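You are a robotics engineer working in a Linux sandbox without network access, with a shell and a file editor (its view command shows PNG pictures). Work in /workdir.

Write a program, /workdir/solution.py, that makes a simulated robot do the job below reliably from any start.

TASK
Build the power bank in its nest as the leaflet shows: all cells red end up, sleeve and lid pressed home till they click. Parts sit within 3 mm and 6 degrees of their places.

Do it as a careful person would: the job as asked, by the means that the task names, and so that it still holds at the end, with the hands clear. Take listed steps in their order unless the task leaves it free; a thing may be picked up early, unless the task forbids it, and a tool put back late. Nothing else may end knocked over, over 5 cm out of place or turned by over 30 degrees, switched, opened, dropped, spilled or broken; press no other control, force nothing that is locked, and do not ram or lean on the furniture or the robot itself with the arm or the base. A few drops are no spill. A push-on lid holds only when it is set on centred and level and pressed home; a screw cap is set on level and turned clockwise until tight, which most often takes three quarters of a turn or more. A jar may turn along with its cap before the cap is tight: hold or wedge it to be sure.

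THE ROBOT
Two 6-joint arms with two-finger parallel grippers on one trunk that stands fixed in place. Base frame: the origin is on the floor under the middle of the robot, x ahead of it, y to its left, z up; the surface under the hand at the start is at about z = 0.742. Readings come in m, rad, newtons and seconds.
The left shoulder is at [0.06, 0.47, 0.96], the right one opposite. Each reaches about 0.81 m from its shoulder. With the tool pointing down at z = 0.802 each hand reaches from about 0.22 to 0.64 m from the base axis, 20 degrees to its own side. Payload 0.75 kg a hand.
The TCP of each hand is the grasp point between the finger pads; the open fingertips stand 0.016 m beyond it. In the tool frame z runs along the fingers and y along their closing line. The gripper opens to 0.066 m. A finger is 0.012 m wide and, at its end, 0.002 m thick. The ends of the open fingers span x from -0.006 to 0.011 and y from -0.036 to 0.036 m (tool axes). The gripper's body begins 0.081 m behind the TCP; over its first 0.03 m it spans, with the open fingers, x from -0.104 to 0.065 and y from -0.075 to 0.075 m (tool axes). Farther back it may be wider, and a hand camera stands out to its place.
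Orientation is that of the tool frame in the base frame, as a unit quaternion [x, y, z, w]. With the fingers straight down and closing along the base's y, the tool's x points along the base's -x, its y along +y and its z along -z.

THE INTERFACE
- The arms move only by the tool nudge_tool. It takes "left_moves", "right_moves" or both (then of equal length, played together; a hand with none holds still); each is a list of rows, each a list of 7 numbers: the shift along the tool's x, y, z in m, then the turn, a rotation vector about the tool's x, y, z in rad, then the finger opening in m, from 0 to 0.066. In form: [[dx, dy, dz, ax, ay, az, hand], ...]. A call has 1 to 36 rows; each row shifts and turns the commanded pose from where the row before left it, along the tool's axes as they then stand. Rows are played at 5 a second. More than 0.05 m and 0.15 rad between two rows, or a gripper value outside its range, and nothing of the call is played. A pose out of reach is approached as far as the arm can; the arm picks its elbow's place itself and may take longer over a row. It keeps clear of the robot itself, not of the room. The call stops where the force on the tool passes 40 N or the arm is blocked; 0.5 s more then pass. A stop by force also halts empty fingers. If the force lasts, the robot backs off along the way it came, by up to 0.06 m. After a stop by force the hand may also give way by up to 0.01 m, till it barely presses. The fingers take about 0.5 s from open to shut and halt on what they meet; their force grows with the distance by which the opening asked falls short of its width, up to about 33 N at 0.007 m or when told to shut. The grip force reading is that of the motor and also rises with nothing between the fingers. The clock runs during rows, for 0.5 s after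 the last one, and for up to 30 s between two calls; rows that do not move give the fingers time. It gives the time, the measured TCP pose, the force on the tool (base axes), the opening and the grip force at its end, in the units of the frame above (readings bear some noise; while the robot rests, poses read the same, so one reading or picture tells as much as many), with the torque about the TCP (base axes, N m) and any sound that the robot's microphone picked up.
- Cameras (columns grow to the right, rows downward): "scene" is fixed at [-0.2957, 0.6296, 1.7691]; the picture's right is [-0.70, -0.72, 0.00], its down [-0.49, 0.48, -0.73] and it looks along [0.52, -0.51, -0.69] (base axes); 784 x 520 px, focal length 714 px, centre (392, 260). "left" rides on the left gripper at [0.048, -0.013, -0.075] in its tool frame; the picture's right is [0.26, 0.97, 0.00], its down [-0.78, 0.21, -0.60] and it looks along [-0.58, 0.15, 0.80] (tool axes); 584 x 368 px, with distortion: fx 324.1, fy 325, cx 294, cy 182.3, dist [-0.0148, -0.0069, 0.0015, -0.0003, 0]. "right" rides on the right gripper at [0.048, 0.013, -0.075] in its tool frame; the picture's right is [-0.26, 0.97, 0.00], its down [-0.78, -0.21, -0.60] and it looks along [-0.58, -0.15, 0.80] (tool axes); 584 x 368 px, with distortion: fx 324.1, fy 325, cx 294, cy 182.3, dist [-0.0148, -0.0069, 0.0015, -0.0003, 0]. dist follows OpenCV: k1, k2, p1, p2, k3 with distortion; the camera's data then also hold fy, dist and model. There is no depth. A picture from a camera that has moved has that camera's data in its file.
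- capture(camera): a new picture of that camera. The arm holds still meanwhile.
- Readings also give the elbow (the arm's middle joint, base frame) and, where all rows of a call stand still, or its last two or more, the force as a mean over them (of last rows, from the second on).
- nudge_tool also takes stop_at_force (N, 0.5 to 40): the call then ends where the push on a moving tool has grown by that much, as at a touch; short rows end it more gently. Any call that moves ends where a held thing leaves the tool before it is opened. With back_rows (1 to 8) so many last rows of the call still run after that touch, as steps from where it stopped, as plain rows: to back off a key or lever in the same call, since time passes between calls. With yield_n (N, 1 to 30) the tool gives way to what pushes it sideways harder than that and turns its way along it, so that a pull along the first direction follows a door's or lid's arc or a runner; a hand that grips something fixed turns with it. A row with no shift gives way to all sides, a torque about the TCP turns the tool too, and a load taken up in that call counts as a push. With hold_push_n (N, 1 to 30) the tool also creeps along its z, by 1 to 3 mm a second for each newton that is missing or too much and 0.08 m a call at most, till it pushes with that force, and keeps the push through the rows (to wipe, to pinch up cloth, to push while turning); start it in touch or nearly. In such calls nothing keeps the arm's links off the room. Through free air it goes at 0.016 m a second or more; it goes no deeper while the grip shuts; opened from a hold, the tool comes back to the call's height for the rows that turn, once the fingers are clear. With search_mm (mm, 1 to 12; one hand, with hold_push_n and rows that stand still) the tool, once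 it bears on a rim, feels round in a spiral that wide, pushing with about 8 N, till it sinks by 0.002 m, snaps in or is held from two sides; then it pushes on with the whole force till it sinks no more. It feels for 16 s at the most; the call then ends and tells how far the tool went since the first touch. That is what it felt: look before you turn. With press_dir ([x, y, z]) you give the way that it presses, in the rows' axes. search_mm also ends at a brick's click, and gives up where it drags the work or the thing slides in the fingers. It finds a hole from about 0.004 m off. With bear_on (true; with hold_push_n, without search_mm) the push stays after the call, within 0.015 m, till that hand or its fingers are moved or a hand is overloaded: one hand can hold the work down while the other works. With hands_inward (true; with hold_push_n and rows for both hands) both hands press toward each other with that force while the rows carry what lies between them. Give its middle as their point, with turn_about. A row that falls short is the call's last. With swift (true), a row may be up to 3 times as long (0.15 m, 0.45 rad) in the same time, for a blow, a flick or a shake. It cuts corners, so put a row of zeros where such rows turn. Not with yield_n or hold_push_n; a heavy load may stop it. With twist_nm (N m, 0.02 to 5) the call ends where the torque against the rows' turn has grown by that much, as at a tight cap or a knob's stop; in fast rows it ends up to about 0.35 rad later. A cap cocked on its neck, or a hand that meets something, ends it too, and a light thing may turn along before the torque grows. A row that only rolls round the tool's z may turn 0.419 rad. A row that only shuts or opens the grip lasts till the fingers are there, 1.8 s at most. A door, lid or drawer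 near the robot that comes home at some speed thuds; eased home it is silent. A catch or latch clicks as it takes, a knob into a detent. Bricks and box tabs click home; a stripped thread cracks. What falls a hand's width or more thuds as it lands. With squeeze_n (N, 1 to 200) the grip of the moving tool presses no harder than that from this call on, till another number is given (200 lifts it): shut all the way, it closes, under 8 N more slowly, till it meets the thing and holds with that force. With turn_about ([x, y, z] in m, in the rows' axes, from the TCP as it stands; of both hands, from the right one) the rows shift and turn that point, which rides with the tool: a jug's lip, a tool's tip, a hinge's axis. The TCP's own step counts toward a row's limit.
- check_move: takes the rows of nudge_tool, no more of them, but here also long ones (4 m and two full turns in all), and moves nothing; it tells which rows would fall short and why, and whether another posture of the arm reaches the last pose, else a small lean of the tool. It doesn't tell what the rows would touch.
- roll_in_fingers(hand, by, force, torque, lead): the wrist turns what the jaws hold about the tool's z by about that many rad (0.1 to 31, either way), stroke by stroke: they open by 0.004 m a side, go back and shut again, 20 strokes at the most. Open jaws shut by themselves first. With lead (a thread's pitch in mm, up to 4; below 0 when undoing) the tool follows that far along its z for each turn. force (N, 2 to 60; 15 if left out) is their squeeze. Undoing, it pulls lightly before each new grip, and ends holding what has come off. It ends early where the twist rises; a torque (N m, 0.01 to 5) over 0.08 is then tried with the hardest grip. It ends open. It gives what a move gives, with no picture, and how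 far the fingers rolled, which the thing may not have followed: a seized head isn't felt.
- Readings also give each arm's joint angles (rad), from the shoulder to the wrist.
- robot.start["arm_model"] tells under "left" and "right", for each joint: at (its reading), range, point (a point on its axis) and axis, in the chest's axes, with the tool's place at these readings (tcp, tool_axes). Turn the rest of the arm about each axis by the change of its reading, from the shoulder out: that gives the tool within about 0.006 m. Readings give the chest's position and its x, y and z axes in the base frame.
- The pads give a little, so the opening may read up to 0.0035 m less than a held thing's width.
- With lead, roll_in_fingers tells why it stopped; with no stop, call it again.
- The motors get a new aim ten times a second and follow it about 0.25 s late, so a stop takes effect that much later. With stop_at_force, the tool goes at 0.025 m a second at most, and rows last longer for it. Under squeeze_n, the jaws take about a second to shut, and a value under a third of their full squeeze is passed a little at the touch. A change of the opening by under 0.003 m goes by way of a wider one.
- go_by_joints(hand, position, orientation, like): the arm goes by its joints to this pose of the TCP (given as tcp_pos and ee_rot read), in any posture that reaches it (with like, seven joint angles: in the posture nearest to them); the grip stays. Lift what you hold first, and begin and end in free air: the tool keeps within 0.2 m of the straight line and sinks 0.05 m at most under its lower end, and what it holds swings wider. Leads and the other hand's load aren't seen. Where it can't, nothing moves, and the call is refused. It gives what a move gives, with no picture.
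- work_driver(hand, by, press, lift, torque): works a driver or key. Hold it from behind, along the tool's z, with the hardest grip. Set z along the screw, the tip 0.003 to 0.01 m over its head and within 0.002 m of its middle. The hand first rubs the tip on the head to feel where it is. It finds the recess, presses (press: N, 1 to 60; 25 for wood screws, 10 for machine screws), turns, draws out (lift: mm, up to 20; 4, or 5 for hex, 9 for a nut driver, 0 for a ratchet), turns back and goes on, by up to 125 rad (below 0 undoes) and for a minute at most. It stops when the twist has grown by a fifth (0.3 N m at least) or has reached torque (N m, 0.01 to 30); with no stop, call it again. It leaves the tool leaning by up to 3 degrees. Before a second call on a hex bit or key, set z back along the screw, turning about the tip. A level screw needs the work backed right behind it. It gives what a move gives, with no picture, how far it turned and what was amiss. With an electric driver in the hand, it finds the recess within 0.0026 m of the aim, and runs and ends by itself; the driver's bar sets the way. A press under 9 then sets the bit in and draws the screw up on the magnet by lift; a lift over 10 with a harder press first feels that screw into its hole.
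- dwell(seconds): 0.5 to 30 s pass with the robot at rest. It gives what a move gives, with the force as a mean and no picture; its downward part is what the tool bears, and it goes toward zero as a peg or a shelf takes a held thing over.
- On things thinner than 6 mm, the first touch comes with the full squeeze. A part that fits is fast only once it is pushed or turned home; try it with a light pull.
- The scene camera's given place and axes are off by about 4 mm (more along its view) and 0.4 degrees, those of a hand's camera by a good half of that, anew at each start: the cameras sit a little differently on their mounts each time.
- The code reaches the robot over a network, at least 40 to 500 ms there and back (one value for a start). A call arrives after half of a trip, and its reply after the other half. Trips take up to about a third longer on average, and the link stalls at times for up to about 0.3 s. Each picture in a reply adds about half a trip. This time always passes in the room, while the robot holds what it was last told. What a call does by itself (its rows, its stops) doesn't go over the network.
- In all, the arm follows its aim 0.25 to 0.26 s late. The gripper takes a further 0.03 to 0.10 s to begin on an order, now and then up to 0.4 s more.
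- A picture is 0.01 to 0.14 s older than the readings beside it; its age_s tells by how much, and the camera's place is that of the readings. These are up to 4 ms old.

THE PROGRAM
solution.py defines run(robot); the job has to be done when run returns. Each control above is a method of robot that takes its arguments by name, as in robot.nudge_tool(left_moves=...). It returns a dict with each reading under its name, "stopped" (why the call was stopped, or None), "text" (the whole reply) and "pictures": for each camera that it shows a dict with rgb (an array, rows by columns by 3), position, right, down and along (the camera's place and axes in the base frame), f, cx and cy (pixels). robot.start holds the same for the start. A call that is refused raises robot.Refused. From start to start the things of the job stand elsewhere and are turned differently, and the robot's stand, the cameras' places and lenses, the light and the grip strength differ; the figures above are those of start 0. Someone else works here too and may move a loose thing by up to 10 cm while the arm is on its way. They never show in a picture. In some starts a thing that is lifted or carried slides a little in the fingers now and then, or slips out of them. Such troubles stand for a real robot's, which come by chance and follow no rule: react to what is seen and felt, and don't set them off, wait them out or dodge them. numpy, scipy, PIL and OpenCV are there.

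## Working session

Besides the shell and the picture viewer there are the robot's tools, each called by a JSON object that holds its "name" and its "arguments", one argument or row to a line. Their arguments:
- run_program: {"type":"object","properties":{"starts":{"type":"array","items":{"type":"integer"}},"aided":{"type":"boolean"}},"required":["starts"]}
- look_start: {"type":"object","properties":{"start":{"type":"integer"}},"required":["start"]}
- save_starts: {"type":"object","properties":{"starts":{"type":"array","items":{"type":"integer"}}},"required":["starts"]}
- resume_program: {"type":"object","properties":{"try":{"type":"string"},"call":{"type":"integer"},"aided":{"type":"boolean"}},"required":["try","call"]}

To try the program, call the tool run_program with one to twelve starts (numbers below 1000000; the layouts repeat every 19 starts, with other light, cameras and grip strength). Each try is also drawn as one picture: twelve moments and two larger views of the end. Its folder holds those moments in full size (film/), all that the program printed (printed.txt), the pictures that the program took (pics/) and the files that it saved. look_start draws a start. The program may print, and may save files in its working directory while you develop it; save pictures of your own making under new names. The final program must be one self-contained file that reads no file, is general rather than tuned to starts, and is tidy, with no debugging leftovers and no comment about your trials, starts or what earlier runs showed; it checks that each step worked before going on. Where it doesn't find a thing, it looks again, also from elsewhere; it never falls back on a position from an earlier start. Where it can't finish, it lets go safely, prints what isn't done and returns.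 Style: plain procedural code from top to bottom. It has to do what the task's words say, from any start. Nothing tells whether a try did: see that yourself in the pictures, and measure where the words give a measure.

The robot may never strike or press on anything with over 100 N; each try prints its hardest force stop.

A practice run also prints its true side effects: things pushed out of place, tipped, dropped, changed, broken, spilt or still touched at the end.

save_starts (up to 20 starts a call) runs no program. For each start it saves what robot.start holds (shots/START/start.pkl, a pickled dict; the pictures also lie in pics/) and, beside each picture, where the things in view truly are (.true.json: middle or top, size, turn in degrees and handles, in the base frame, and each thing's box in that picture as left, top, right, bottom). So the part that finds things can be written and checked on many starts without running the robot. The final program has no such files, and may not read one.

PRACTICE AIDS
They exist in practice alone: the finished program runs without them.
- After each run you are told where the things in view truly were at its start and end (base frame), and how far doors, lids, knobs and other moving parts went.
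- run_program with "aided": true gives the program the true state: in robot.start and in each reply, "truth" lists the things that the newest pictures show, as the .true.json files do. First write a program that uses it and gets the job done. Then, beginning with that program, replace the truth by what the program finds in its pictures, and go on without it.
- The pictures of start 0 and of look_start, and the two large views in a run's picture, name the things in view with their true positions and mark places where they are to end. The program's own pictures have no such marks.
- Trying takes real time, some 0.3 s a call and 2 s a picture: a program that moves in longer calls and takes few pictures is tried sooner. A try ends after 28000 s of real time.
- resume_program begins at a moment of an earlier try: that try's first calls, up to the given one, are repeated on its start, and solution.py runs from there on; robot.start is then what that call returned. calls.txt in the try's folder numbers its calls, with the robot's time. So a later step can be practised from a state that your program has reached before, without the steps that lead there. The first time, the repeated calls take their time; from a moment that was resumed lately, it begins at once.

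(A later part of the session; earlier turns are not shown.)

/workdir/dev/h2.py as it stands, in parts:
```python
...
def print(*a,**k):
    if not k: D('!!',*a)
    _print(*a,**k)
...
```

```bash
cd /workdir && cat src/l_find.py
```

```text
# ----------------------------------------------------------------------------
# Finding things: rough poses from colours and outlines, then a fit of the shape.
# ----------------------------------------------------------------------------

WORK_AREA = np.array([(0.16, -0.66), (0.8, 0.58)])
LYING = resting(KINDS["cell"].form, about_y(np.pi / 2))
UNSEEN = 0.4
GRAZING = 0.3
COLOURS = {  # lowest and highest hue, saturation and value; black's value is told in that of the fingers
    "red": ((-20, 0.12, 0.2), (17, 1, 9)),
    "orange": ((12, 0.3, 0.45), (44, 1, 9)),
    "yellow": ((36, 0.25, 0.35), (66, 1, 9)),
    "green": ((120, 0.15, 0.08), (172, 1, 9)),
    "teal": ((168, 0.4, 0.04), (203, 1, 9)),
    "mat": ((198, 0.3, 0.12), (220, 0.85, 9)),
    "blue": ((214, 0.2, 0.3), (245, 1, 9)),
    "ground": ((-30, 0.25, 0.12), (330, 1, 9)),
    "dark": ((-30, 0, 0), (330, 0.28, 0.65)),
    "black": ((-30, 0, 0), (330, 0.25, 2.3)),
    "grey": ((-30, 0, 0.1), (330, 0.28, 9)),
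    "pale": ((-30, 0, 0.4), (330, 0.28, 9)),
}


def ground(pitch):
    xs, ys = (np.arange(low, high, pitch) for low, high in WORK_AREA.T)
    return np.array(np.meshgrid(xs, ys, TABLE, indexing="ij"))[..., 0].transpose(1, 2, 0)


PITCH = 10 * MM
GROUND = ground(PITCH)


def within_bounds(job, points, aside=0.6):
    """Whether points lie between the table's edge, which runs just before the mat, and the wall, and not
    at the next workplace."""
    x, y, edge = points[..., 0], points[..., 1], GROUND[np.argmax(job.mat.sum(axis=1) > 15), 0, 0] - 0.03
    return (x > edge) & (x < job.arms["left"].fence - 0.02) & (np.abs(y - job.named["leaflet"].pose[1, 3]) < aside)


def finger_tint(view):
    """The camera's colour cast, read off the black fingers."""
    pixels = project(view, apply(tool_pose(view.arm), cloud_on(view.jaws)))
    colours = sample(view.rgb, pixels[None, in_picture(view, pixels)])[0] + 1.0
    return np.median(colours / colours.mean(axis=1, keepdims=True), axis=0).astype("f4")


def colour_map(view, colour):
    """1 where the picture has this colour, 0 where it has not, and UNSEEN on the fingers and the border."""
    if colour not in view.colours:
        hsv = cv2.cvtColor(cv2.GaussianBlur(view.rgb, (0, 0), 0.6) / (255 * view.arm.tint), cv2.COLOR_RGB2HSV)
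        hsv[..., 0] = (hsv[..., 0] + 30) % 360 - 30
        fingers = np.zeros(hsv.shape[:2], "u1")
        for corners in view.jaws["solids"]:
            pixels = project(view, apply(view.pose @ inv(view.arm.mount), corners[corners[:, 2] > -60 * MM]))
            cv2.fillConvexPoly(fingers, cv2.convexHull(pixels.astype("i4")), 1)
        if colour == "black":
            hsv[..., 2] /= np.median(hsv[fingers > 0, 2])
        shares = np.where(fingers, UNSEEN, cv2.inRange(hsv, *np.array(COLOURS[colour], float)) / 255).astype("f4")
        shares[(0, -1), :] = shares[:, (0, -1)] = UNSEEN
        view.colours[colour] = shares
    return view.colours[colour]


def share_of(view, colour, points):
    """For each row of points, the share that has this colour."""
    return pick(colour_map(view, colour), project(view, points)).mean(axis=-1)


def in_range(view, thing, points):
    return np.linalg.norm(points - view.pose[:3, 3], axis=-1) < 0.45 + 2 * thing.form["radius"]


def laid_out(spots, points):
    """The points, turned and shifted for each of the spots (x, y, yaw)."""
    flat = (points[:, 0] + 1j * points[:, 1]) * np.exp(1j * spots[:, 2:]) + spots[:, :1] + 1j * spots[:, 1:2]
    return np.stack([flat.real, flat.imag, np.broadcast_to(points[:, 2], flat.shape)], axis=-1)


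def spots_round(spots, steps):
    return (spots[:, None] + np.array(list(itertools.product((-1, 0, 1), repeat=3))) * steps).reshape(-1, 3)


def colour_of(thing):
    return "black" if thing.fallen and thing.colour == "dark" else thing.colour


def colour_score(view, thing, stance, spots, samples=14):
    """The share of a thing that has its colour. A fallen one also has to stand out from what is round
    it, and must not be seen edge on, where any straight line would pass for it."""
    middle = thing.form["middle"]
    body = middle + 0.75 * (some_of(thing.cloud, samples) - middle)
    score = share_of(view, colour_of(thing), laid_out(spots, apply(stance, body)))
    if thing.fallen and thing.folds < ROUND:
        around = rim(0, 0, 2 * thing.form["high"][0] / MM + 24, thing.width / MM + 24, 12, thing.height / MM / 2)
        around = laid_out(spots, apply(stance, some_of(around[0][1][:, :3], 12)))
        score *= np.minimum(2.5 * (1 - share_of(view, colour_of(thing), around)), 1)
        origins, tips = np.moveaxis(laid_out(spots, apply(stance, np.array([middle, middle + UP]))), 1, 0)
        score *= np.abs((unit(view.pose[:3, 3] - origins) * (tips - origins)).sum(axis=1)) > GRAZING
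    for colour, points in thing.marks if stance[2, 2] > 0.5 else ():
        score *= np.minimum(2 * share_of(view, colour, laid_out(spots, apply(stance, points))), 1)
    return score


def outline_score(view, thing, stance, spots, slack):
    """How well the picture bears out the edges that show from above; for a fallen thing, from the camera's side."""
    toward = view.pose[:2, 3] - spots[:, :2]
    quarters = np.round((np.arctan2(toward[:, 1], toward[:, 0]) - spots[:, 2]) / (np.pi / 2)) % 4 * thing.fallen
    scores = np.zeros(len(spots))
    for quarter in np.unique(quarters):
        eye, own = apply(inv(stance), about_z(quarter * np.pi / 2) @ (0.5 * thing.fallen, 0, 2)), quarters == quarter
        rows = edges_seen_from(thing.form, eye)
        rows = some_of(rows[~hidden(thing.form, np.eye(4), eye, rows[:, :3])], 48)
        pixels = project(view, laid_out(spots[own], apply(stance, rows[:, :3])))
        tangents = project(view, laid_out(spots[own], apply(stance, rows[:, :3] + MM * rows[:, 3:6]))) - pixels
        layer = np.round(np.arctan2(tangents[..., 0], -tangents[..., 1]) * BEARINGS / (2 * np.pi)).astype(int)
        evidence = pick(evidence_maps(view, slack), pixels, BEARINGS + layer % BEARINGS)
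        scores[own] = evidence @ rows[:, 10] / (255 * rows[:, 10].sum())
    return scores


def best_apart(spots, scores, apart, count):
    """The best of the spots, no two of which are nearer to each other than `apart` on all axes."""
    best, scores = [], scores.copy()
    while len(best) < count and scores.max(initial=0) > 0:
        best.append(scores.argmax())
        away = spots - spots[best[-1]]
        scores[(np.abs(np.c_[away[:, :2], wrap(away[:, 2])]) < apart).all(axis=1)] = 0
    return best


def rough_poses(job, view, thing, stance, blinds, count):
    """Where things of this kind may stand in the picture, the likeliest first."""
    pitch = max(4 * MM, thing.form["radius"] / 10)
    turns = 2 * np.pi / (thing.folds if abs(stance[2, 2]) > 0.99 else 1 if thing.fallen else 2)
    steps = np.array([pitch, pitch, min(turns, max(pitch / thing.form["radius"] * 2, 10 * DEG))])
    middles = ground(pitch).reshape(-1, 3) * (1, 1, 0) + apply(stance, thing.form["middle"])
    near = pick(cv2.dilate(colour_map(view, colour_of(thing)), np.ones((7, 7))), project(view, middles)) > 0.5
    if thing.fallen:
        near &= within_bounds(job, middles)
    elif thing.kind == "stand" and job.named["leaflet"].pose is not None:
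        near &= within_bounds(job, middles, 0.45)
    middles = middles[near & in_range(view, thing, middles)]
    middles = middles[unhidden(view, middles, blinds)]
    yaws = np.arange(0, turns - 0.01, steps[2])
    spots = some_of(np.c_[np.repeat(middles[:, :2], len(yaws), axis=0), np.tile(yaws, len(middles))], 30000)
    for slack, keep in ((4, 60), (3, 30), (2, count)):
        scores = colour_score(view, thing, stance, spots)
        order = np.argsort(-scores)[:min(np.sum(scores > 0.45), 6000)]
        spots, scores = spots[order], scores[order] * outline_score(view, thing, stance, spots[order], slack)
        best = best_apart(spots, scores, (2.5 * pitch, 2.5 * pitch, 0.5), keep)
        found, steps = [(scores[k], level((*spots[k, :2], 0), spots[k, 2]) @ stance) for k in best], steps / 2
        spots = spots_round(spots[best], steps)
    return found


def end_over_end(T):
    return T @ pose(UP * 65 * MM, about_y(np.pi))


def red_end_seen(view, T, blinds):
    """Whether the top of a cell at T is its red end; None if the picture shows neither end well."""
    for is_top, end in ((True, T), (False, end_over_end(T))):
        points = apply(end, ring(0, 0, 12, 64.5)[0][1][:, :3])
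        facing = unit(view.pose[:3, 3] - points.mean(axis=0)) @ end[:3, 2]
        points = points[unhidden(view, points, blinds)]
        if facing > 0.38 and len(points) >= 6:
            red, green = (share_of(view, colour, points) for colour in ("red", "green"))
            return is_top if red > 0.3 else not is_top if green > 0.8 and red == 0 else None
    return None


def lies_flat(thing, T):
    """Whether a thing at T lies on the mat with one of its faces."""
    return np.abs(T[2, :3]).max() > np.cos(2 * DEG) and abs(lowest_of([(thing.form, T)]) - MAT) < MM


def at_rest(thing, T, shift, yaw):
    """What is known of a thing found at T: it rests on something, and one that is not upright may lean."""
    if thing.fallen:
        height, tilt = (1, 0.7) if lies_flat(thing, T) else (7, 8)
    else:
        height, tilt = (4, 4) if tilt_of(T) > 0.5 else (thing.foot[1] / MM, 0.5)
    return free_axes(thing, T, (shift, shift, height), tilt, yaw)


def keep_above_mat(job, thing):
    """Tells the filter that a thing's lowest corner is not below the mat."""
    for _ in range(3):
        corner = min(apply(thing.pose, thing.form["corners"]), key=lambda point: point[2])
        if corner[2] < MAT - MM:
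            row = np.zeros(len(job.spread))
            row[thing.slot:thing.slot + 6] = carried_to(thing.pose[:3, 3], corner)[2]
            doubt(job, thing, spread_of((0, 0, (MAT - corner[2]) / MM), 0))
            gain = job.spread @ row / (row @ job.spread @ row + (0.5 * MM) ** 2)
            correct(job, gain * (MAT - corner[2]))
            job.spread -= np.outer(gain, row @ job.spread)


def stances_of(job, thing):
    """The poses over the ground in which to look for a thing, in groups that are tried one after the
    other. A thing that fell may lie any way up, lean on something, or lie on top of something."""
    if not thing.fallen:
        return [[raised(stance, TABLE + thing.foot[0])] for stance in [np.eye(4)] + [LYING] * (thing.kind == "cell")]
    tops = [apply(other.pose, UP * other.height)[2] - MAT for other in job.things if other.built]
    floors = np.unique(np.round(np.r_[0, 1, np.array(tops) / (12 * MM)])) * 12 * MM + MAT
    eighths = range(-7 if thing.folds == 1 else 0, 9)
    turns = [(0, k) for k in eighths] + [(k, 0) for k in eighths if k % 8 and thing.folds < ROUND]
    return [[raised(resting(thing.form, turn(np.array([x, y, 0]) * np.pi / 8)), floor)
             for x, y in turns for floor in (floors if (x + y) % 4 == 0 else floors[:1])]]


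def first_fit(job, view, thing, T, blinds):
    """Fits a thing near a rough pose, whose distance is less sure than its direction."""
    thing.pose = T
    rows = errors_in_view(job, view.arm, thing)[:, :48]
    ray = unit(middle_of(thing) - view.pose[:3, 3])
    across = (np.eye(3) - np.outer(ray, ray)) @ carried_to(T[:3, 3], middle_of(thing))[:3]
    thing.pose = None
    spread = rows @ job.spread[:48, :48] @ rows.T + at_rest(thing, T, 60, 6) + spread_of(0.1, 0.1)
    spread = np.linalg.inv(np.linalg.inv(spread) + across.T @ across / (2 * MM + thing.form["radius"] / 30) ** 2)
    return locate(view, thing.form, T, spread, blinds)


def overlaps(job, thing, T):
    """Whether a thing at T would stand where another one is. One that fell may be in or on a built one."""
    middle = thing.form["middle"]
    core = apply(T, middle + 0.6 * (some_of(thing.cloud, 60) - middle))
    for other in known(job):
        local = apply(inv(pose_of(other)), core)
        inside = ((local > other.form["low"]) & (local < other.form["high"])).all(axis=1)
        holds = (other.kind, thing.kind) in (("stand", "cell"), ("nest", "cell"))
        if inside.mean() > 0.4 and not holds and not (thing.fallen and other.built and other.colour != thing.colour):
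            return True
    return False


def floats(job, thing, T):
    """Whether a thing at T would hang in the air."""
    return (lowest_of([(thing.form, T)]) > TABLE + 25 * MM
            and distance_to(thing.form, T, cloud_of(known(job))) > 10 * MM)


def ways_up(thing, T):
    """T, and for a fallen thing also T turned over in each way that keeps its outline."""
    if not thing.fallen or thing.kind == "cell":
        return [T]
    middle = pose(UP * thing.height / 2)
    poses = [T @ middle @ pose(R=turn(np.pi * axis)) @ inv(middle) for axis in np.eye(3)[:3 if thing.folds == 1 else 1]]
    return [T] + [raised(P, lowest_of([(thing.form, T)]) - lowest_of([(thing.form, P)])) for P in poses]


def proposals(job, view, thing):
    """Good fits of a thing in this picture, each with its rough pose; those that fall a little short are
    kept as hints. Of a fallen thing's fits only the best one is given, and rather a flat one."""
    blinds, fits = blinds_for(job, view), []
    plain = 0.62 if thing.height < 15 * MM and thing.folds < ROUND else 0.5
    for stances in stances_of(job, thing):
        rough = [(score + 0.1 * thing.fallen * lies_flat(thing, T), T)
                 for stance in stances for score, T in rough_poses(job, view, thing, stance, blinds, 4)
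                 if score > 0.3 and not (thing.fallen and (floats(job, thing, T) or overlaps(job, thing, T)))]
        for score, T in [(score, P) for score, T in sorted(rough, key=lambda option: -option[0])[:14] for P in ways_up(thing, T)]:
            good, whole = thing.good, 0.85 if thing.kind == "stand" else 0.6
            if thing.kind == "cell" and tilt_of(T) > 0.5:
                good, whole, T = 0.75, 0.9, end_over_end(T) if red_end_seen(view, T, blinds) == False else T
            elif thing.fallen:
                good = max(good, 0.77 * (tilt_of(T) > 0.5)) - 0.1 * lies_flat(thing, T)
            fit = first_fit(job, view, thing, T, blinds)
            if not fit or overlaps(job, thing, fit.pose):
                continue
            if thing.fallen and colour_score(view, thing, fit.pose, np.zeros((1, 3)), 60) < plain:
                continue
            promise = fit.support - good + 0.15 * min(fit.shown - whole, 0)
            if fit.support > good and fit.shown > whole:
                fits.append((fit, T, thing))
            elif promise > (-0.05 if thing.kind == "stand" else -0.12) and fit.shown > 0.4:
                job.hints.append(Record(thing=thing, pose=fit.pose, promise=promise + score / 2))
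        if fits:
            break
    fits.sort(key=lambda proposal: -proposal[0].evidence - 15 * lies_flat(thing, proposal[1]))
    return fits[:1] if thing.fallen else fits


def discover(job, view):
    """Looks in a picture for all things whose place is not known. Where two would fit, the better fit wins."""
    while True:
        missing = {thing.kind: thing for thing in job.things if thing.pose is None and thing.kind in KINDS}
        found = [proposal for thing in missing.values() for proposal in proposals(job, view, thing)]
        if not found:
            return
        fit, T, thing = max(found, key=lambda proposal: proposal[0].support)
        believe(job, thing, T, at_rest(thing, T, 60, 30))
        absorb(job, view, thing, fit)
        thing.sightings, thing.ends_seen = [], int(thing.kind != "cell")
        note_sighting(job, view, thing)


def note_sighting(job, view, thing):
    """For a cell, each picture that shows one of its ends votes on which way round it is."""
    thing.sightings.append(unit(middle_of(thing) - view.pose[:3, 3]))
    thing.misses = 0
    right_way = red_end_seen(view, thing.pose, blinds_for(job, view, thing)) if thing.kind == "cell" else None
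    thing.ends_seen += {True: 1, False: -1, None: 0}[right_way]
    if thing.ends_seen < 0:
        turn_ends(job, thing)
    if thing.fallen:
        keep_above_mat(job, thing)


def turn_ends(job, cell):
    believe(job, cell, end_over_end(cell.pose), free_axes(cell, cell.pose, 3, 4, 4))
    cell.ends_seen = 1


def find_leaflet(job, views):
    """The leaflet stands where, in all pictures, its margins look pale and unlike what shows just beyond them."""
    def margins(gap):
        along, heights = np.linspace(-190, 190, 14), np.linspace(15, 245, 9)
        x, z = np.array([(x, gap) for x in along] + [(k * (211 - gap), z) for k in SIDES for z in heights]).T
        return np.c_[x, 0.572 * z - 96, z + 4.5] * MM + BARE_TABLE * UP

    def agreement(view, spots, gap):
        inside, outside = (project(view, laid_out(spots, margins(k * gap))) for k in SIDES)
        step = np.linalg.norm(sample(view.rgb, inside).astype("f4") - sample(view.rgb, outside), axis=-1)
        seen = pick(colour_map(view, "pale"), outside) != np.float32(UNSEEN)
        return (seen * (pick(colour_map(view, "pale"), inside) == 1) * np.minimum(step / 40, 1)).sum(axis=1)

    for view in views:
        view.pose = tool_pose(view.arm, view.joints) @ view.arm.mount
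    steps = np.array([16 * MM, 16 * MM, 6 * DEG])
    spots = np.array([(x, y, yaw) for x, y, _ in ground(steps[0]).reshape(-1, 3) if x > 0.4
                      for yaw in np.arange(-132 * DEG, -47 * DEG, steps[2])])
    for gap in (12, 8, 5, 3):
        scores = sum(agreement(view, spots, gap) for view in views)
        best, steps = spots[best_apart(spots, scores, 1.5 * steps, 30)], steps / 2
        spots = spots_round(best, steps)
    return level((*best[0, :2], BARE_TABLE), best[0, 2])
```

```bash
cd /workdir && cat src/m_search.py; cat src/*.py | awk 'length>120' | wc -l
```

```text
# ----------------------------------------------------------------------------
# Searching: where to point a camera, and what to conclude from what it shows.
# ----------------------------------------------------------------------------

FIRST_VIEWS = (  # the point looked at, heading and slant in degrees, and distance; for the left arm
    ((0.42, 0.10), -15, 33, 0.40), ((0.28, 0.08), -20, 18, 0.35), ((0.30, 0.34), 0, 15, 0.35),
    ((0.43, 0.34), 0, 28, 0.37), ((0.59, 0.32), 0, 42, 0.42), ((0.60, 0.10), -10, 48, 0.55))


def loose_things(job):
    return [thing for thing in known(job) if thing.width and not thing.holder and not thing.built]


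def is_sure(thing):
    """A thing is surely there once it has been seen from two directions."""
    return thing.ends_seen > 0 and (np.array(thing.sightings) @ thing.sightings[0]).min() < np.cos(10 * DEG)


def lose(job, thing):
    """Forgets where a thing is; the search for it will begin there."""
    near = np.exp(-(np.linalg.norm((GROUND - middle_of(thing))[..., :2], axis=2) / 0.12) ** 2)
    job.unseen = np.maximum(job.unseen * (0.25 if thing.fallen or is_sure(thing) else 1), 0.1 + near)
    job.mat &= near < 0.88
    thing.pose = thing.holder = None
    job.hints, job.followed = [], []


def unsettle(job, thing):
    """Has a thing looked for afresh from the side before anything relies on its place."""
    doubt(job, thing, free_axes(thing, thing.pose, (4, 4, 2), 3, 5))
    thing.sightings, thing.misses = thing.sightings[-1:], 0


def mistaken(job, view, thing, fit):
    """Whether the thing turned half round, or another of its colour and width, fits the picture better."""
    blinds, spread = blinds_for(job, view, thing), at_rest(thing, thing.pose, 1.5, 1.5)
    rivals = [locate(view, other.form, thing.pose @ level((0, 0, 0), yaw), spread, blinds)
              for other in job.things if (other.colour, other.width) == (thing.colour, thing.width) and not other.built
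              for yaw in (0, np.pi)[other is thing:3 - min(other.folds, 2)]]
    return any(rival.support > fit.support + 0.06 for rival in filter(None, rivals))


def note_ground(job, view):
    """Keeps the maps of where bare mat is, and of where nobody has looked yet or something new lies."""
    points = GROUND.reshape(-1, 3)
    blinds = [(form, T, 4 * MM) for form, T, _ in blinds_for(job, view)]
    away = np.linalg.norm(points - view.pose[:3, 3], axis=1)
    seen = unhidden(view, points, blinds) & (away < 0.5)
    bare = share_of(view, "mat", points[seen, None]) > 0.5
    job.unseen.flat[seen] = np.where(job.mat.flat[seen] & ~bare, 0.5, job.unseen.flat[seen] * away[seen] * 1.2)
    job.mat.flat[seen] = bare
    for thing in loose_things(job):
        if lies_flat(thing, thing.pose):
            job.mat.flat[hidden(thing.form, thing.pose, middle_of(thing) + 3 * UP, points, 8 * MM)] = True


def take_stock(job, arm):
    """One picture of the table: confirms things, forgets those that are not there, and finds new ones."""
    things = [thing for thing in known(job) if thing.kind in ("nest", "stand")] + loose_things(job)
    view = look(job, arm, things)
    for thing in things:
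        fit = view.fits[thing.name]
        if fit and fit.shown > 0.6 and in_range(view, thing, middle_of(thing)):
            if fit.counts and thing.width and thing.folds < ROUND and not is_lying(thing) and mistaken(job, view, thing, fit):
                thing.misses = 2
            elif fit.counts and fit.support > thing.good - 0.1:
                note_sighting(job, view, thing)
            elif fit.shown > 0.8 and not fit.counts and not thing.built:
                thing.misses += 1
        if thing.misses >= min(len(thing.sightings), 2):
            lose(job, thing)
    discover(job, view)
    note_ground(job, view)
    return view


def camera_toward(target, heading, slant, distance):
    """A camera pose that shows the target in the part of the picture that the fingers leave free."""
    ray = about_z(heading) @ about_y(np.pi - slant) @ UP
    return pose(target - distance * ray, about_z(heading) @ about_y(np.pi - slant - 17 * DEG) @ about_z(np.pi / 2))


def face(job, target, distance, thing=None):
    """Takes a free hand to where its camera sees the target, from a direction not yet tried; gives its arm."""
    cameras = np.array([camera_toward(target, heading * DEG, slant * DEG, distance * farther)
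                        for heading in range(0, 360, 20) for slant in (8, 22, 36, 50) for farther in (1, 1.3)])
    rays = unit(target - cameras[:, :3, 3])
    shunned = [ray for point, ray in job.faced[-30:] if size(point - target) < 0.04] + (thing.sightings if thing else [])
    costs = sum(3 * np.exp((rays @ ray - 1) / 0.03) for ray in shunned) + np.tile((0, 1), len(rays) // 2)
    if thing and (not thing.ends_seen or is_lying(thing) and thing.folds < ROUND):
        costs = costs + 5 * (np.abs(rays @ thing.pose[:3, 2]) < 0.5)
    options = []
    for arm in job.arms.values():
        tools = cameras @ inv(arm.mount)
        effort = 0.3 * np.linalg.norm(motor_angles(arm, tools) - arm.joints, axis=1) + posture_cost(arm, tools)
        options += [(cost, arm, tool, ray) for cost, tool, ray in zip(costs + effort, tools, rays)
                    if np.isfinite(cost) and not load_of(job, arm)]
    cloud, others = cloud_of(known(job)), [other for other in known(job) if other is not thing]
    for _, arm, tool, ray in sorted(options, key=lambda option: option[0]):
        eye = (tool @ arm.mount)[:3, 3]
        if (not any(hidden(other.form, pose_of(other), eye, target[None] - 12 * MM * ray, 3 * MM) for other in others)
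                and room_at(job, arm, motor_angles(arm, tool), cloud) > 25 * MM):
            job.faced.append((target, ray))
            arm.opening = WIDE_OPEN
            travel(job, arm, tool)
            return arm
    return None


def least_seen(job):
    """The patch of open table that most needs a look; on or near the mat, and rather where no mat showed."""
    points = GROUND.reshape(-1, 3)
    for thing in known(job):
        job.unseen.flat[hidden(thing.form, pose_of(thing), middle_of(thing) + 3 * UP, points, 4 * MM)] = 0
    beside_mat = cv2.distanceTransform(np.uint8(~job.mat), cv2.DIST_L2, 3) * PITCH
    aside = np.maximum(np.abs(GROUND[..., 1] - job.named["leaflet"].pose[1, 3]) - 0.4, 0)
    need = job.unseen ** 2 * (3 - 2 * job.mat) / (1 + (beside_mat / 0.06) ** 2 + (aside / 0.04) ** 2)
    inside = within_bounds(job, GROUND)
    return points[(cv2.GaussianBlur(need * inside, (0, 0), 2) * inside).argmax()]


def best_hint(job):
    """The most promising near miss of a thing that is still missing; each place is looked at twice at most."""
    missing = {thing.kind for thing in job.things if thing.pose is None}
    hints = [hint for hint in job.hints
             if hint.thing.kind in missing and within_bounds(job, hint.pose[:3, 3])
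             and sum(size(point - hint.pose[:3, 3]) < 0.04 for point in job.followed) < 2
             and not overlaps(job, hint.thing, hint.pose)]
    return max(hints, key=lambda hint: hint.promise + (hint.thing.kind == "stand"), default=None)


def look_at(job, target, distance, thing=None):
    with contextlib.suppress(Trouble):
        arm = face(job, target, distance, thing)
        if arm:
            take_stock(job, arm)


def search(job, most=40):
    """Looks round till every thing has been found and seen from two sides, with so many pictures at most.
    A part that stays missing is taken to have fallen. The cell stand is only in the way, so it is looked
    for only where there is a hint of it."""
    for count in range(most):
        for thing in job.things:
            thing.fallen |= count == 14 and thing.pose is None and thing.width > 0
        thing = next((thing for thing in known(job) if thing.kind in KINDS and not is_sure(thing)), None)
        missing, hint = any(thing.pose is None for thing in job.things if thing.kind != "stand"), best_hint(job)
        if hint and (hint.thing.kind == "stand" or not thing and count % 3 < 2):
            job.followed.append(hint.pose[:3, 3])
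            look_at(job, apply(hint.pose, hint.thing.form["middle"]), 0.17 + hint.thing.form["radius"])
        elif thing:
            sightings = len(thing.sightings)
            look_at(job, middle_of(thing), 0.17 + thing.form["radius"], thing)
            if thing.pose is not None and len(thing.sightings) == sightings:
                thing.misses += 0.5
                if thing.misses >= 1.5:
                    lose(job, thing)
        elif missing:
            target = least_seen(job)
            look_at(job, target + 5 * MM * UP, 0.28)
            job.unseen[np.linalg.norm(GROUND - target, axis=2) < 0.04] *= 0.5
        else:
            return


def survey(job):
    """A first look from high above the near edge of the table, where nothing tall can be in the way."""
    views = []
    for arm, side in zip(job.arms.values(), SIDES):
        for (x, y), heading, slant, distance in FIRST_VIEWS:
            camera = camera_toward(np.array([x, side * y, TABLE]), side * heading * DEG, slant * DEG, distance)
            with contextlib.suppress(Trouble):
                travel(job, arm, camera @ inv(arm.mount))
            views.append(take_stock(job, arm))
            views[-1].evidence, views[-1].colours = {}, {}
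    leaflet, T = job.named["leaflet"], find_leaflet(job, views)
    for thing in known(job):
        if hidden(leaflet.form, T, views[-1].pose[:3, 3], middle_of(thing)[None], -10 * MM) and not is_sure(thing):
            lose(job, thing)
    for arm in job.arms.values():
        arm.fence = T[0, 3] + 75 * MM
    if job.named["nest"].pose is None:
        believe(job, leaflet, T, spread_of(0, 0))
    else:
        believe_on(job, leaflet, job.named["nest"], inv(job.named["nest"].pose) @ T, spread_of(0, 0))
15
```

```bash
cd /workdir && for f in src/*.py; do awk -v f=$f 'length>120{print f":"NR": "$0}' $f; done; cat dev/ed.py; python - <<'E'
import ast,re,collections,glob
s=''.join(open(f).read() for f in sorted(glob.glob('src/*.py')))
t=ast.parse(s)
names=[n.name for n in t.body if isinstance(n,(ast.FunctionDef,ast.ClassDef))]
for n in t.body:
    if isinstance(n,ast.Assign):
        for x in ast.walk(n.targets[0]):
            if isinstance(x,ast.Name): names.append(x.id)
cnt=collections.Counter(x.id for x in ast.walk(t) if isinstance(x,ast.Name) and isinstance(x.ctx,ast.Load))
print('unused',[n for n in names if cnt[n]==0])
print('dups',[n for n,c in collections.Counter(names).items() if c>1])
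attrs=collections.Counter(x.attr for x in ast.walk(t) if isinstance(x,ast.Attribute) and isinstance(x.ctx,ast.Load))
kw=set(k.arg for x in ast.walk(t) if isinstance(x,ast.Call) and getattr(x.func,'id','')=='Record' for k in x.keywords)|set(x.attr for x in ast.walk(t) if isinstance(x,ast.Attribute) and isinstance(x.ctx,ast.Store))
print('unused attrs',[k for k in kw if k and attrs[k]==0])
for f in ast.walk(t):
    if isinstance(f,ast.FunctionDef):
        used=set(x.id for x in ast.walk(f) if isinstance(x,ast.Name) and isinstance(x.ctx,ast.Load))
        st=set(x.id for x in ast.walk(f) if isinstance(x,ast.Name) and isinstance(x.ctx,ast.Store))|set(a.arg for a in f.args.args)
        u=st-used-{'_'}
        if u: print(f.name,u)
E
```

```text
src/c_parts.py:103:         return ring(*SWITCH, 14.5, z, inside) + rim(19, 12, 15.25, 7.8, 0, z, inside) + rim(-19, 12, 15.25, 7.8, 0, z, inside)
src/c_parts.py:107:     pieces += underside(holes(11.3, EITHER) + rim(0, 0, 76, 54, 4.3, 4, EITHER, 0.5) + rim(0, 0, 72.3, 50.2, 2.2, 0, EITHER, 0.3)
src/f_belief.py:63:     rows[:, arm.slot + 6:arm.slot + 12] = -carried_to((tool @ arm.mount)[:3, 3], point) @ np.kron(np.eye(2), tool[:3, :3])
src/h_look.py:34:         fit.counts = fit.support + leeway > (thing.good if vague else thing.fair) and fit.shown > (0.6 if vague else 0.15)
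src/j_plan.py:44:     for (rank, height), tilt, flip, x in itertools.product(enumerate(thing.tips), range(-44, 45, 4), (0, np.pi), offsets):
src/j_plan.py:82:     """The opening with this margin a side, or else the one for picking up. A lying cell guides the fingers round itself."""
src/l_find.py:262:         for score, T in [(score, P) for score, T in sorted(rough, key=lambda option: -option[0])[:14] for P in ways_up(thing, T)]:
src/m_search.py:64:             if fit.counts and thing.width and thing.folds < ROUND and not is_lying(thing) and mistaken(job, view, thing, fit):
src/m_search.py:88:     shunned = [ray for point, ray in job.faced[-30:] if size(point - target) < 0.04] + (thing.sightings if thing else [])
src/n_handle.py:99:     held = moved(held, np.r_[0, -held[1, 3], 0, np.cross(axis, unit(axis * ((1, 0, 1) if thing.folds == ROUND else (0, 1, 0))))])
src/o_main.py:25:     job = Record(robot=robot, reply=robot.start, arms={}, things=[], clicks=0, pops=0, setbacks=0, faced=[], hints=[], followed=[],
src/o_main.py:31:         job.things.append(Record(name=name, kind=sort, pose=None, holder=None, built=False, fallen=False, slot=48 + 6 * k,
src/o_main.py:89:             for k in best_apart(points * (1, 1, 0), scores.mean(axis=1), 45 * MM, count) for i in np.flatnonzero(scores[k])]
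src/o_main.py:185:                 fit.support > free_fit.support - 0.04 and sits_in(thing, fit.pose, place) for fit in filter(None, fits)):
src/o_main.py:316:                 believe_on(job, thing, place.base, raised(place.offset, 3 * MM), free_axes(thing, pose_at(place), 2, 3, 2))
def sub(f,a,b,n=1):
    f='/workdir/src/'+f if not f.startswith(('/','dev','src')) else f
    s=open(f).read();assert s.count(a)>=1,(f,a);open(f,'w').write(s.replace(a,b) if n==0 else s.replace(a,b,n))
unused ['run']
dups []
unused attrs ['final']
find_leaflet {'job'}
```

```bash
cd /workdir && sed -n 1,200p dev/h2.py | head -120
```

```text
import pickle,time,traceback
np.set_printoptions(precision=2,suppress=True,linewidth=200)
SC=np.repeat([MM,DEG],3)
LOG=[];VIEWS=[];STATE=None;JOB=[];SUM=[]
f1=lambda v,s=1e3:' '.join('%.1f'%(x*s) for x in v)
_out=open('dbg.txt','w')
def D(*a):
    j=JOB[0] if JOB else None
    print(f'[{j.robot.n if j else 0}]',*a,file=_out,flush=True)
_print=print
def print(*a,**k):
    if not k: D('!!',*a)
    _print(*a,**k)
_steer=steer
def steer(job,arm,miss,sink,free=False):
    LOG.append((arm.hand,arm.aim.copy(),arm.joints.copy(),miss,bearing(arm)));D('      ',f1(miss),'p %.1f'%(bearing(arm)*1e3),'s %.1f'%(sink*1e3),'F' if free else '',f1((arm.aim-arm.joints)[:3]));_steer(job,arm,miss,sink,free)
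_bd=bear_down
def bear_down(job,arm,anchor,force):
    _bd(job,arm,anchor,force);t=load_of(job,arm);pl=t and t.kind in SEATS and seat_under(job,t)
    D('      push',force,f1(step_between(pose_at(pl),pose_of(t))/SC,1) if pl else f1(apply(tool_pose(arm),TIP)),'p %.1f'%(bearing(arm)*1e3),'F',f1(job.reply[arm.hand+'_wrist_force'],1),'lead',f1(arm.aim-arm.joints),'dq',f1(arm.joints-anchor))
def tau(job,arm): return -jacobian(arm.hand,arm.joints)[1].T@np.r_[job.reply[arm.hand+'_wrist_force'],job.reply[arm.hand+'_moment']]
_look=look
def look(job,arm,things):
    before={t.name:t.pose for t in things};v=_look(job,arm,things)
    VIEWS.append(Record(tag='',hand=arm.hand,jpg=cv2.imencode('.jpg',v.rgb,[1,97,cv2.IMWRITE_JPEG_SAMPLING_FACTOR,cv2.IMWRITE_JPEG_SAMPLING_FACTOR_444])[1],stated=v.stated,pose=v.pose,focal=v.focal,centre=v.centre,dist=v.dist,faint=v.faint,joints=arm.joints,gap=arm.gap,tool=tool_pose(arm),tint=arm.tint,mount=arm.mount,poses={t.name:pose_of(t) for t in known(job)},held=[t.name for t in job.things if t.holder],fits={n:f and (f.support,f.shown) for n,f in v.fits.items()}))
    D(f'  look{len(VIEWS)-1}{arm.hand[0]}:',' '.join(f'{n}{"" if f.counts else "?"} {f.support:.2f}/{f.shown:.1f}/{size(job.named[n].pose[:3,3]-before[n][:3,3])*1e3:.1f}' for n,f in v.fits.items() if f))
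    LAST[:]=[v];return v
LAST=[]
_pl=press_lid
def press_lid(job,lid,most):
    D('== press lid',most);SUM.append('P');return _pl(job,lid,most)
_ps=press_sleeve
def press_sleeve(job,t,most):
    D('== press sleeve',most);SUM.append('S');return _ps(job,t,most)
_sin=stands_in_nest
def stands_in_nest(job):
    r=_sin(job);D('  NEST',r,f1(step_between(job.named['nest'].pose,job.named['lid'].pose)/SC,1));return r
_inspect=inspect
def inspect(job,arm,t,place):
    _inspect(job,arm,t,place);v=LAST[0]
    if t.kind in ('blue','red','button','sleeve'):
        ref=job.named['sleeve' if t.kind=='sleeve' else 'cap'];fr=locate(v,ref.form,ref.pose,spread_of(1,.7),blinds_for(job,v,ref));R=fr.pose if fr and t.kind=='sleeve' else ref.pose
        for n in ('cage','blue','red','button'):
            o=job.named[n]
            if o.built:
                f=locate(v,o.form,o.pose,spread_of((1.5,1.5,.3),(.3,.3,1.5)),blinds_for(job,v,o))
                if f and f.shown>.2:
                    d=f.pose[:3,3]-R[:3,3];D('  OFF',t.kind,n,f1(d),'yaw %.1f'%((((yaw_of(f.pose)-yaw_of(R))/DEG+90)%180)-90),'%.2f/%.1f'%(f.support,f.shown))
                    if t.kind=='sleeve' and n=='red': SUM.append('[red '+f1(d[:2])+']')
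def where(t): return f'{t.name} at {f1(middle_of(t))} yaw {yaw_of(pose_of(t))/DEG:.0f} tilt {tilt_of(pose_of(t))/DEG:.0f}'
_lose=lose
def lose(job,t): D('  LOSE',where(t));_lose(job,t)
_discover=discover
def discover(job,view):
    b={t.name for t in known(job)};_discover(job,view)
    for t in known(job):
        if t.name not in b: D('  FOUND',where(t));VIEWS[-1].poses[t.name]=t.pose;VIEWS[-1].fits[t.name]=None
_face=face
def face(job,target,d,thing=None):
    a=_face(job,target,d,thing);D('  face',f1(target),thing and thing.name,a and a.hand);return a
_way_for=way_for
def way_for(job,t,to_seat,ob=None):
    t0=time.process_time();leg=_way_for(job,t,to_seat,ob)
    D('  way',t.name,'held' if t.holder else '','seat' if to_seat else 'aside','free' if ob else '',leg and f'{leg.arm.hand} cost {leg.cost:.1f} final {leg.final} tilt {np.arccos(-leg.tool[2,2])/DEG:.0f} camup {leg.tool[2,0]>0} tip {f1(apply(leg.grip,TIP))} lift {leg.place.lift*1e3:.0f} to {f1(pose_at(leg.place)[:3,3])}','t %.1f'%(time.process_time()-t0));return leg
_carry=carry
def carry(job,leg):
    D('==',where(leg.thing),leg.arm.hand,'final',leg.final,'t %.0f'%job.reply['t']);SUM.append(leg.thing.name.replace('ell ','')+('' if leg.place.base else '~'));_carry(job,leg)
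_pick_up=pick_up
def pick_up(job,arm,t,grip):
    _pick_up(job,arm,t,grip);D('  held',f1(step_between(inv(grip),t.pose)/SC,1),'gap',arm.gap)
_put_down=put_down
def put_down(job,arm,t,place,spin):
    _put_down(job,arm,t,place,spin);D('  at',f1(step_between(pose_at(place)@spin,pose_of(t))/SC,1),'lift',place.lift,'p %.1f'%(bearing(arm)*1e3))
_slide=slide
def slide(job,t,shift):
    D('== slide',where(t),np.round(np.array(shift)[:,:2]*1e3).tolist());SUM.append('slide');return _slide(job,t,shift)
_sq=square_up
def square_up(job,b,t):
    D('== square');n=job.robot.n;_sq(job,b,t);y=yaw_of(inv(pose_at(b.seat))@b.pose)/DEG;D('  twist %.1f'%y);SUM.append('sq%d:%.1f'%(job.robot.n-n,y))
_ko=knocked_off
def knocked_off(job):
    r=_ko(job)
    if r: D('== KNOCKED');SUM.append('KNOCKED')
    return r
_afs=allow_for_swing
def allow_for_swing(job,v,t):
    b=t.pose;_afs(job,v,t)
    if t.pose is not b: D('  SWUNG',f1(step_between(b,t.pose)/SC,1))
_track=track
def track(job,v,t,bl,*a):
    f=_track(job,v,t,bl,*a)
    if t.holder and t.slot and f and VIEWS: VIEWS[-1].poses[t.name]=pose_of(t);VIEWS[-1].fits[t.name]=(f.support,f.shown);D(f'    load {f.support:.2f}/{f.shown:.1f}',f.counts)
    return f
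_sits_in=sits_in
def sits_in(t,T,place):
    r=_sits_in(t,T,place);D('  sits',r,f1(step_between(pose_at(place),T)/SC,1));return r
_get_ready=get_ready
def get_ready(job):
    checkpoint(job);_get_ready(job)
class Counted:
    def __init__(s,r,n=0): s.r=r;s.n=n;s.start=r.start;s.Refused=r.Refused
    def __getattr__(s,k):
        f=getattr(s.r,k)
        def g(**kw):
            s.n+=1
            try: r=f(**kw)
            except s.Refused as e: D('   REFUSED',k,e);raise
            if r.get('heard'): D('   heard',r['heard']);SUM.append('<'+r['heard']+'>')
            if r.get('stopped'): D('   STOP',r['stopped'],'|',r['text'][:300].replace('\n',' '))
            elif 'reach' in r.get('text',''): D('   TEXT',r['text'][:300].replace('\n',' '))
            return r
        return g
_begin=begin
def checkpoint(job):
    r=job.robot;job.robot=None;rep=job.reply;job.reply={k:v for k,v in rep.items() if k!='pictures'}
    keep=[(t.form,t.cloud) for t in job.things]
    for t in job.things: t.form=t.cloud=None
    pickle.dump(job,open(f'ck_{r.n:04d}.pkl','wb'))
    for t,k in zip(job.things,keep): t.form,t.cloud=k
    job.robot=r;job.reply=rep
```

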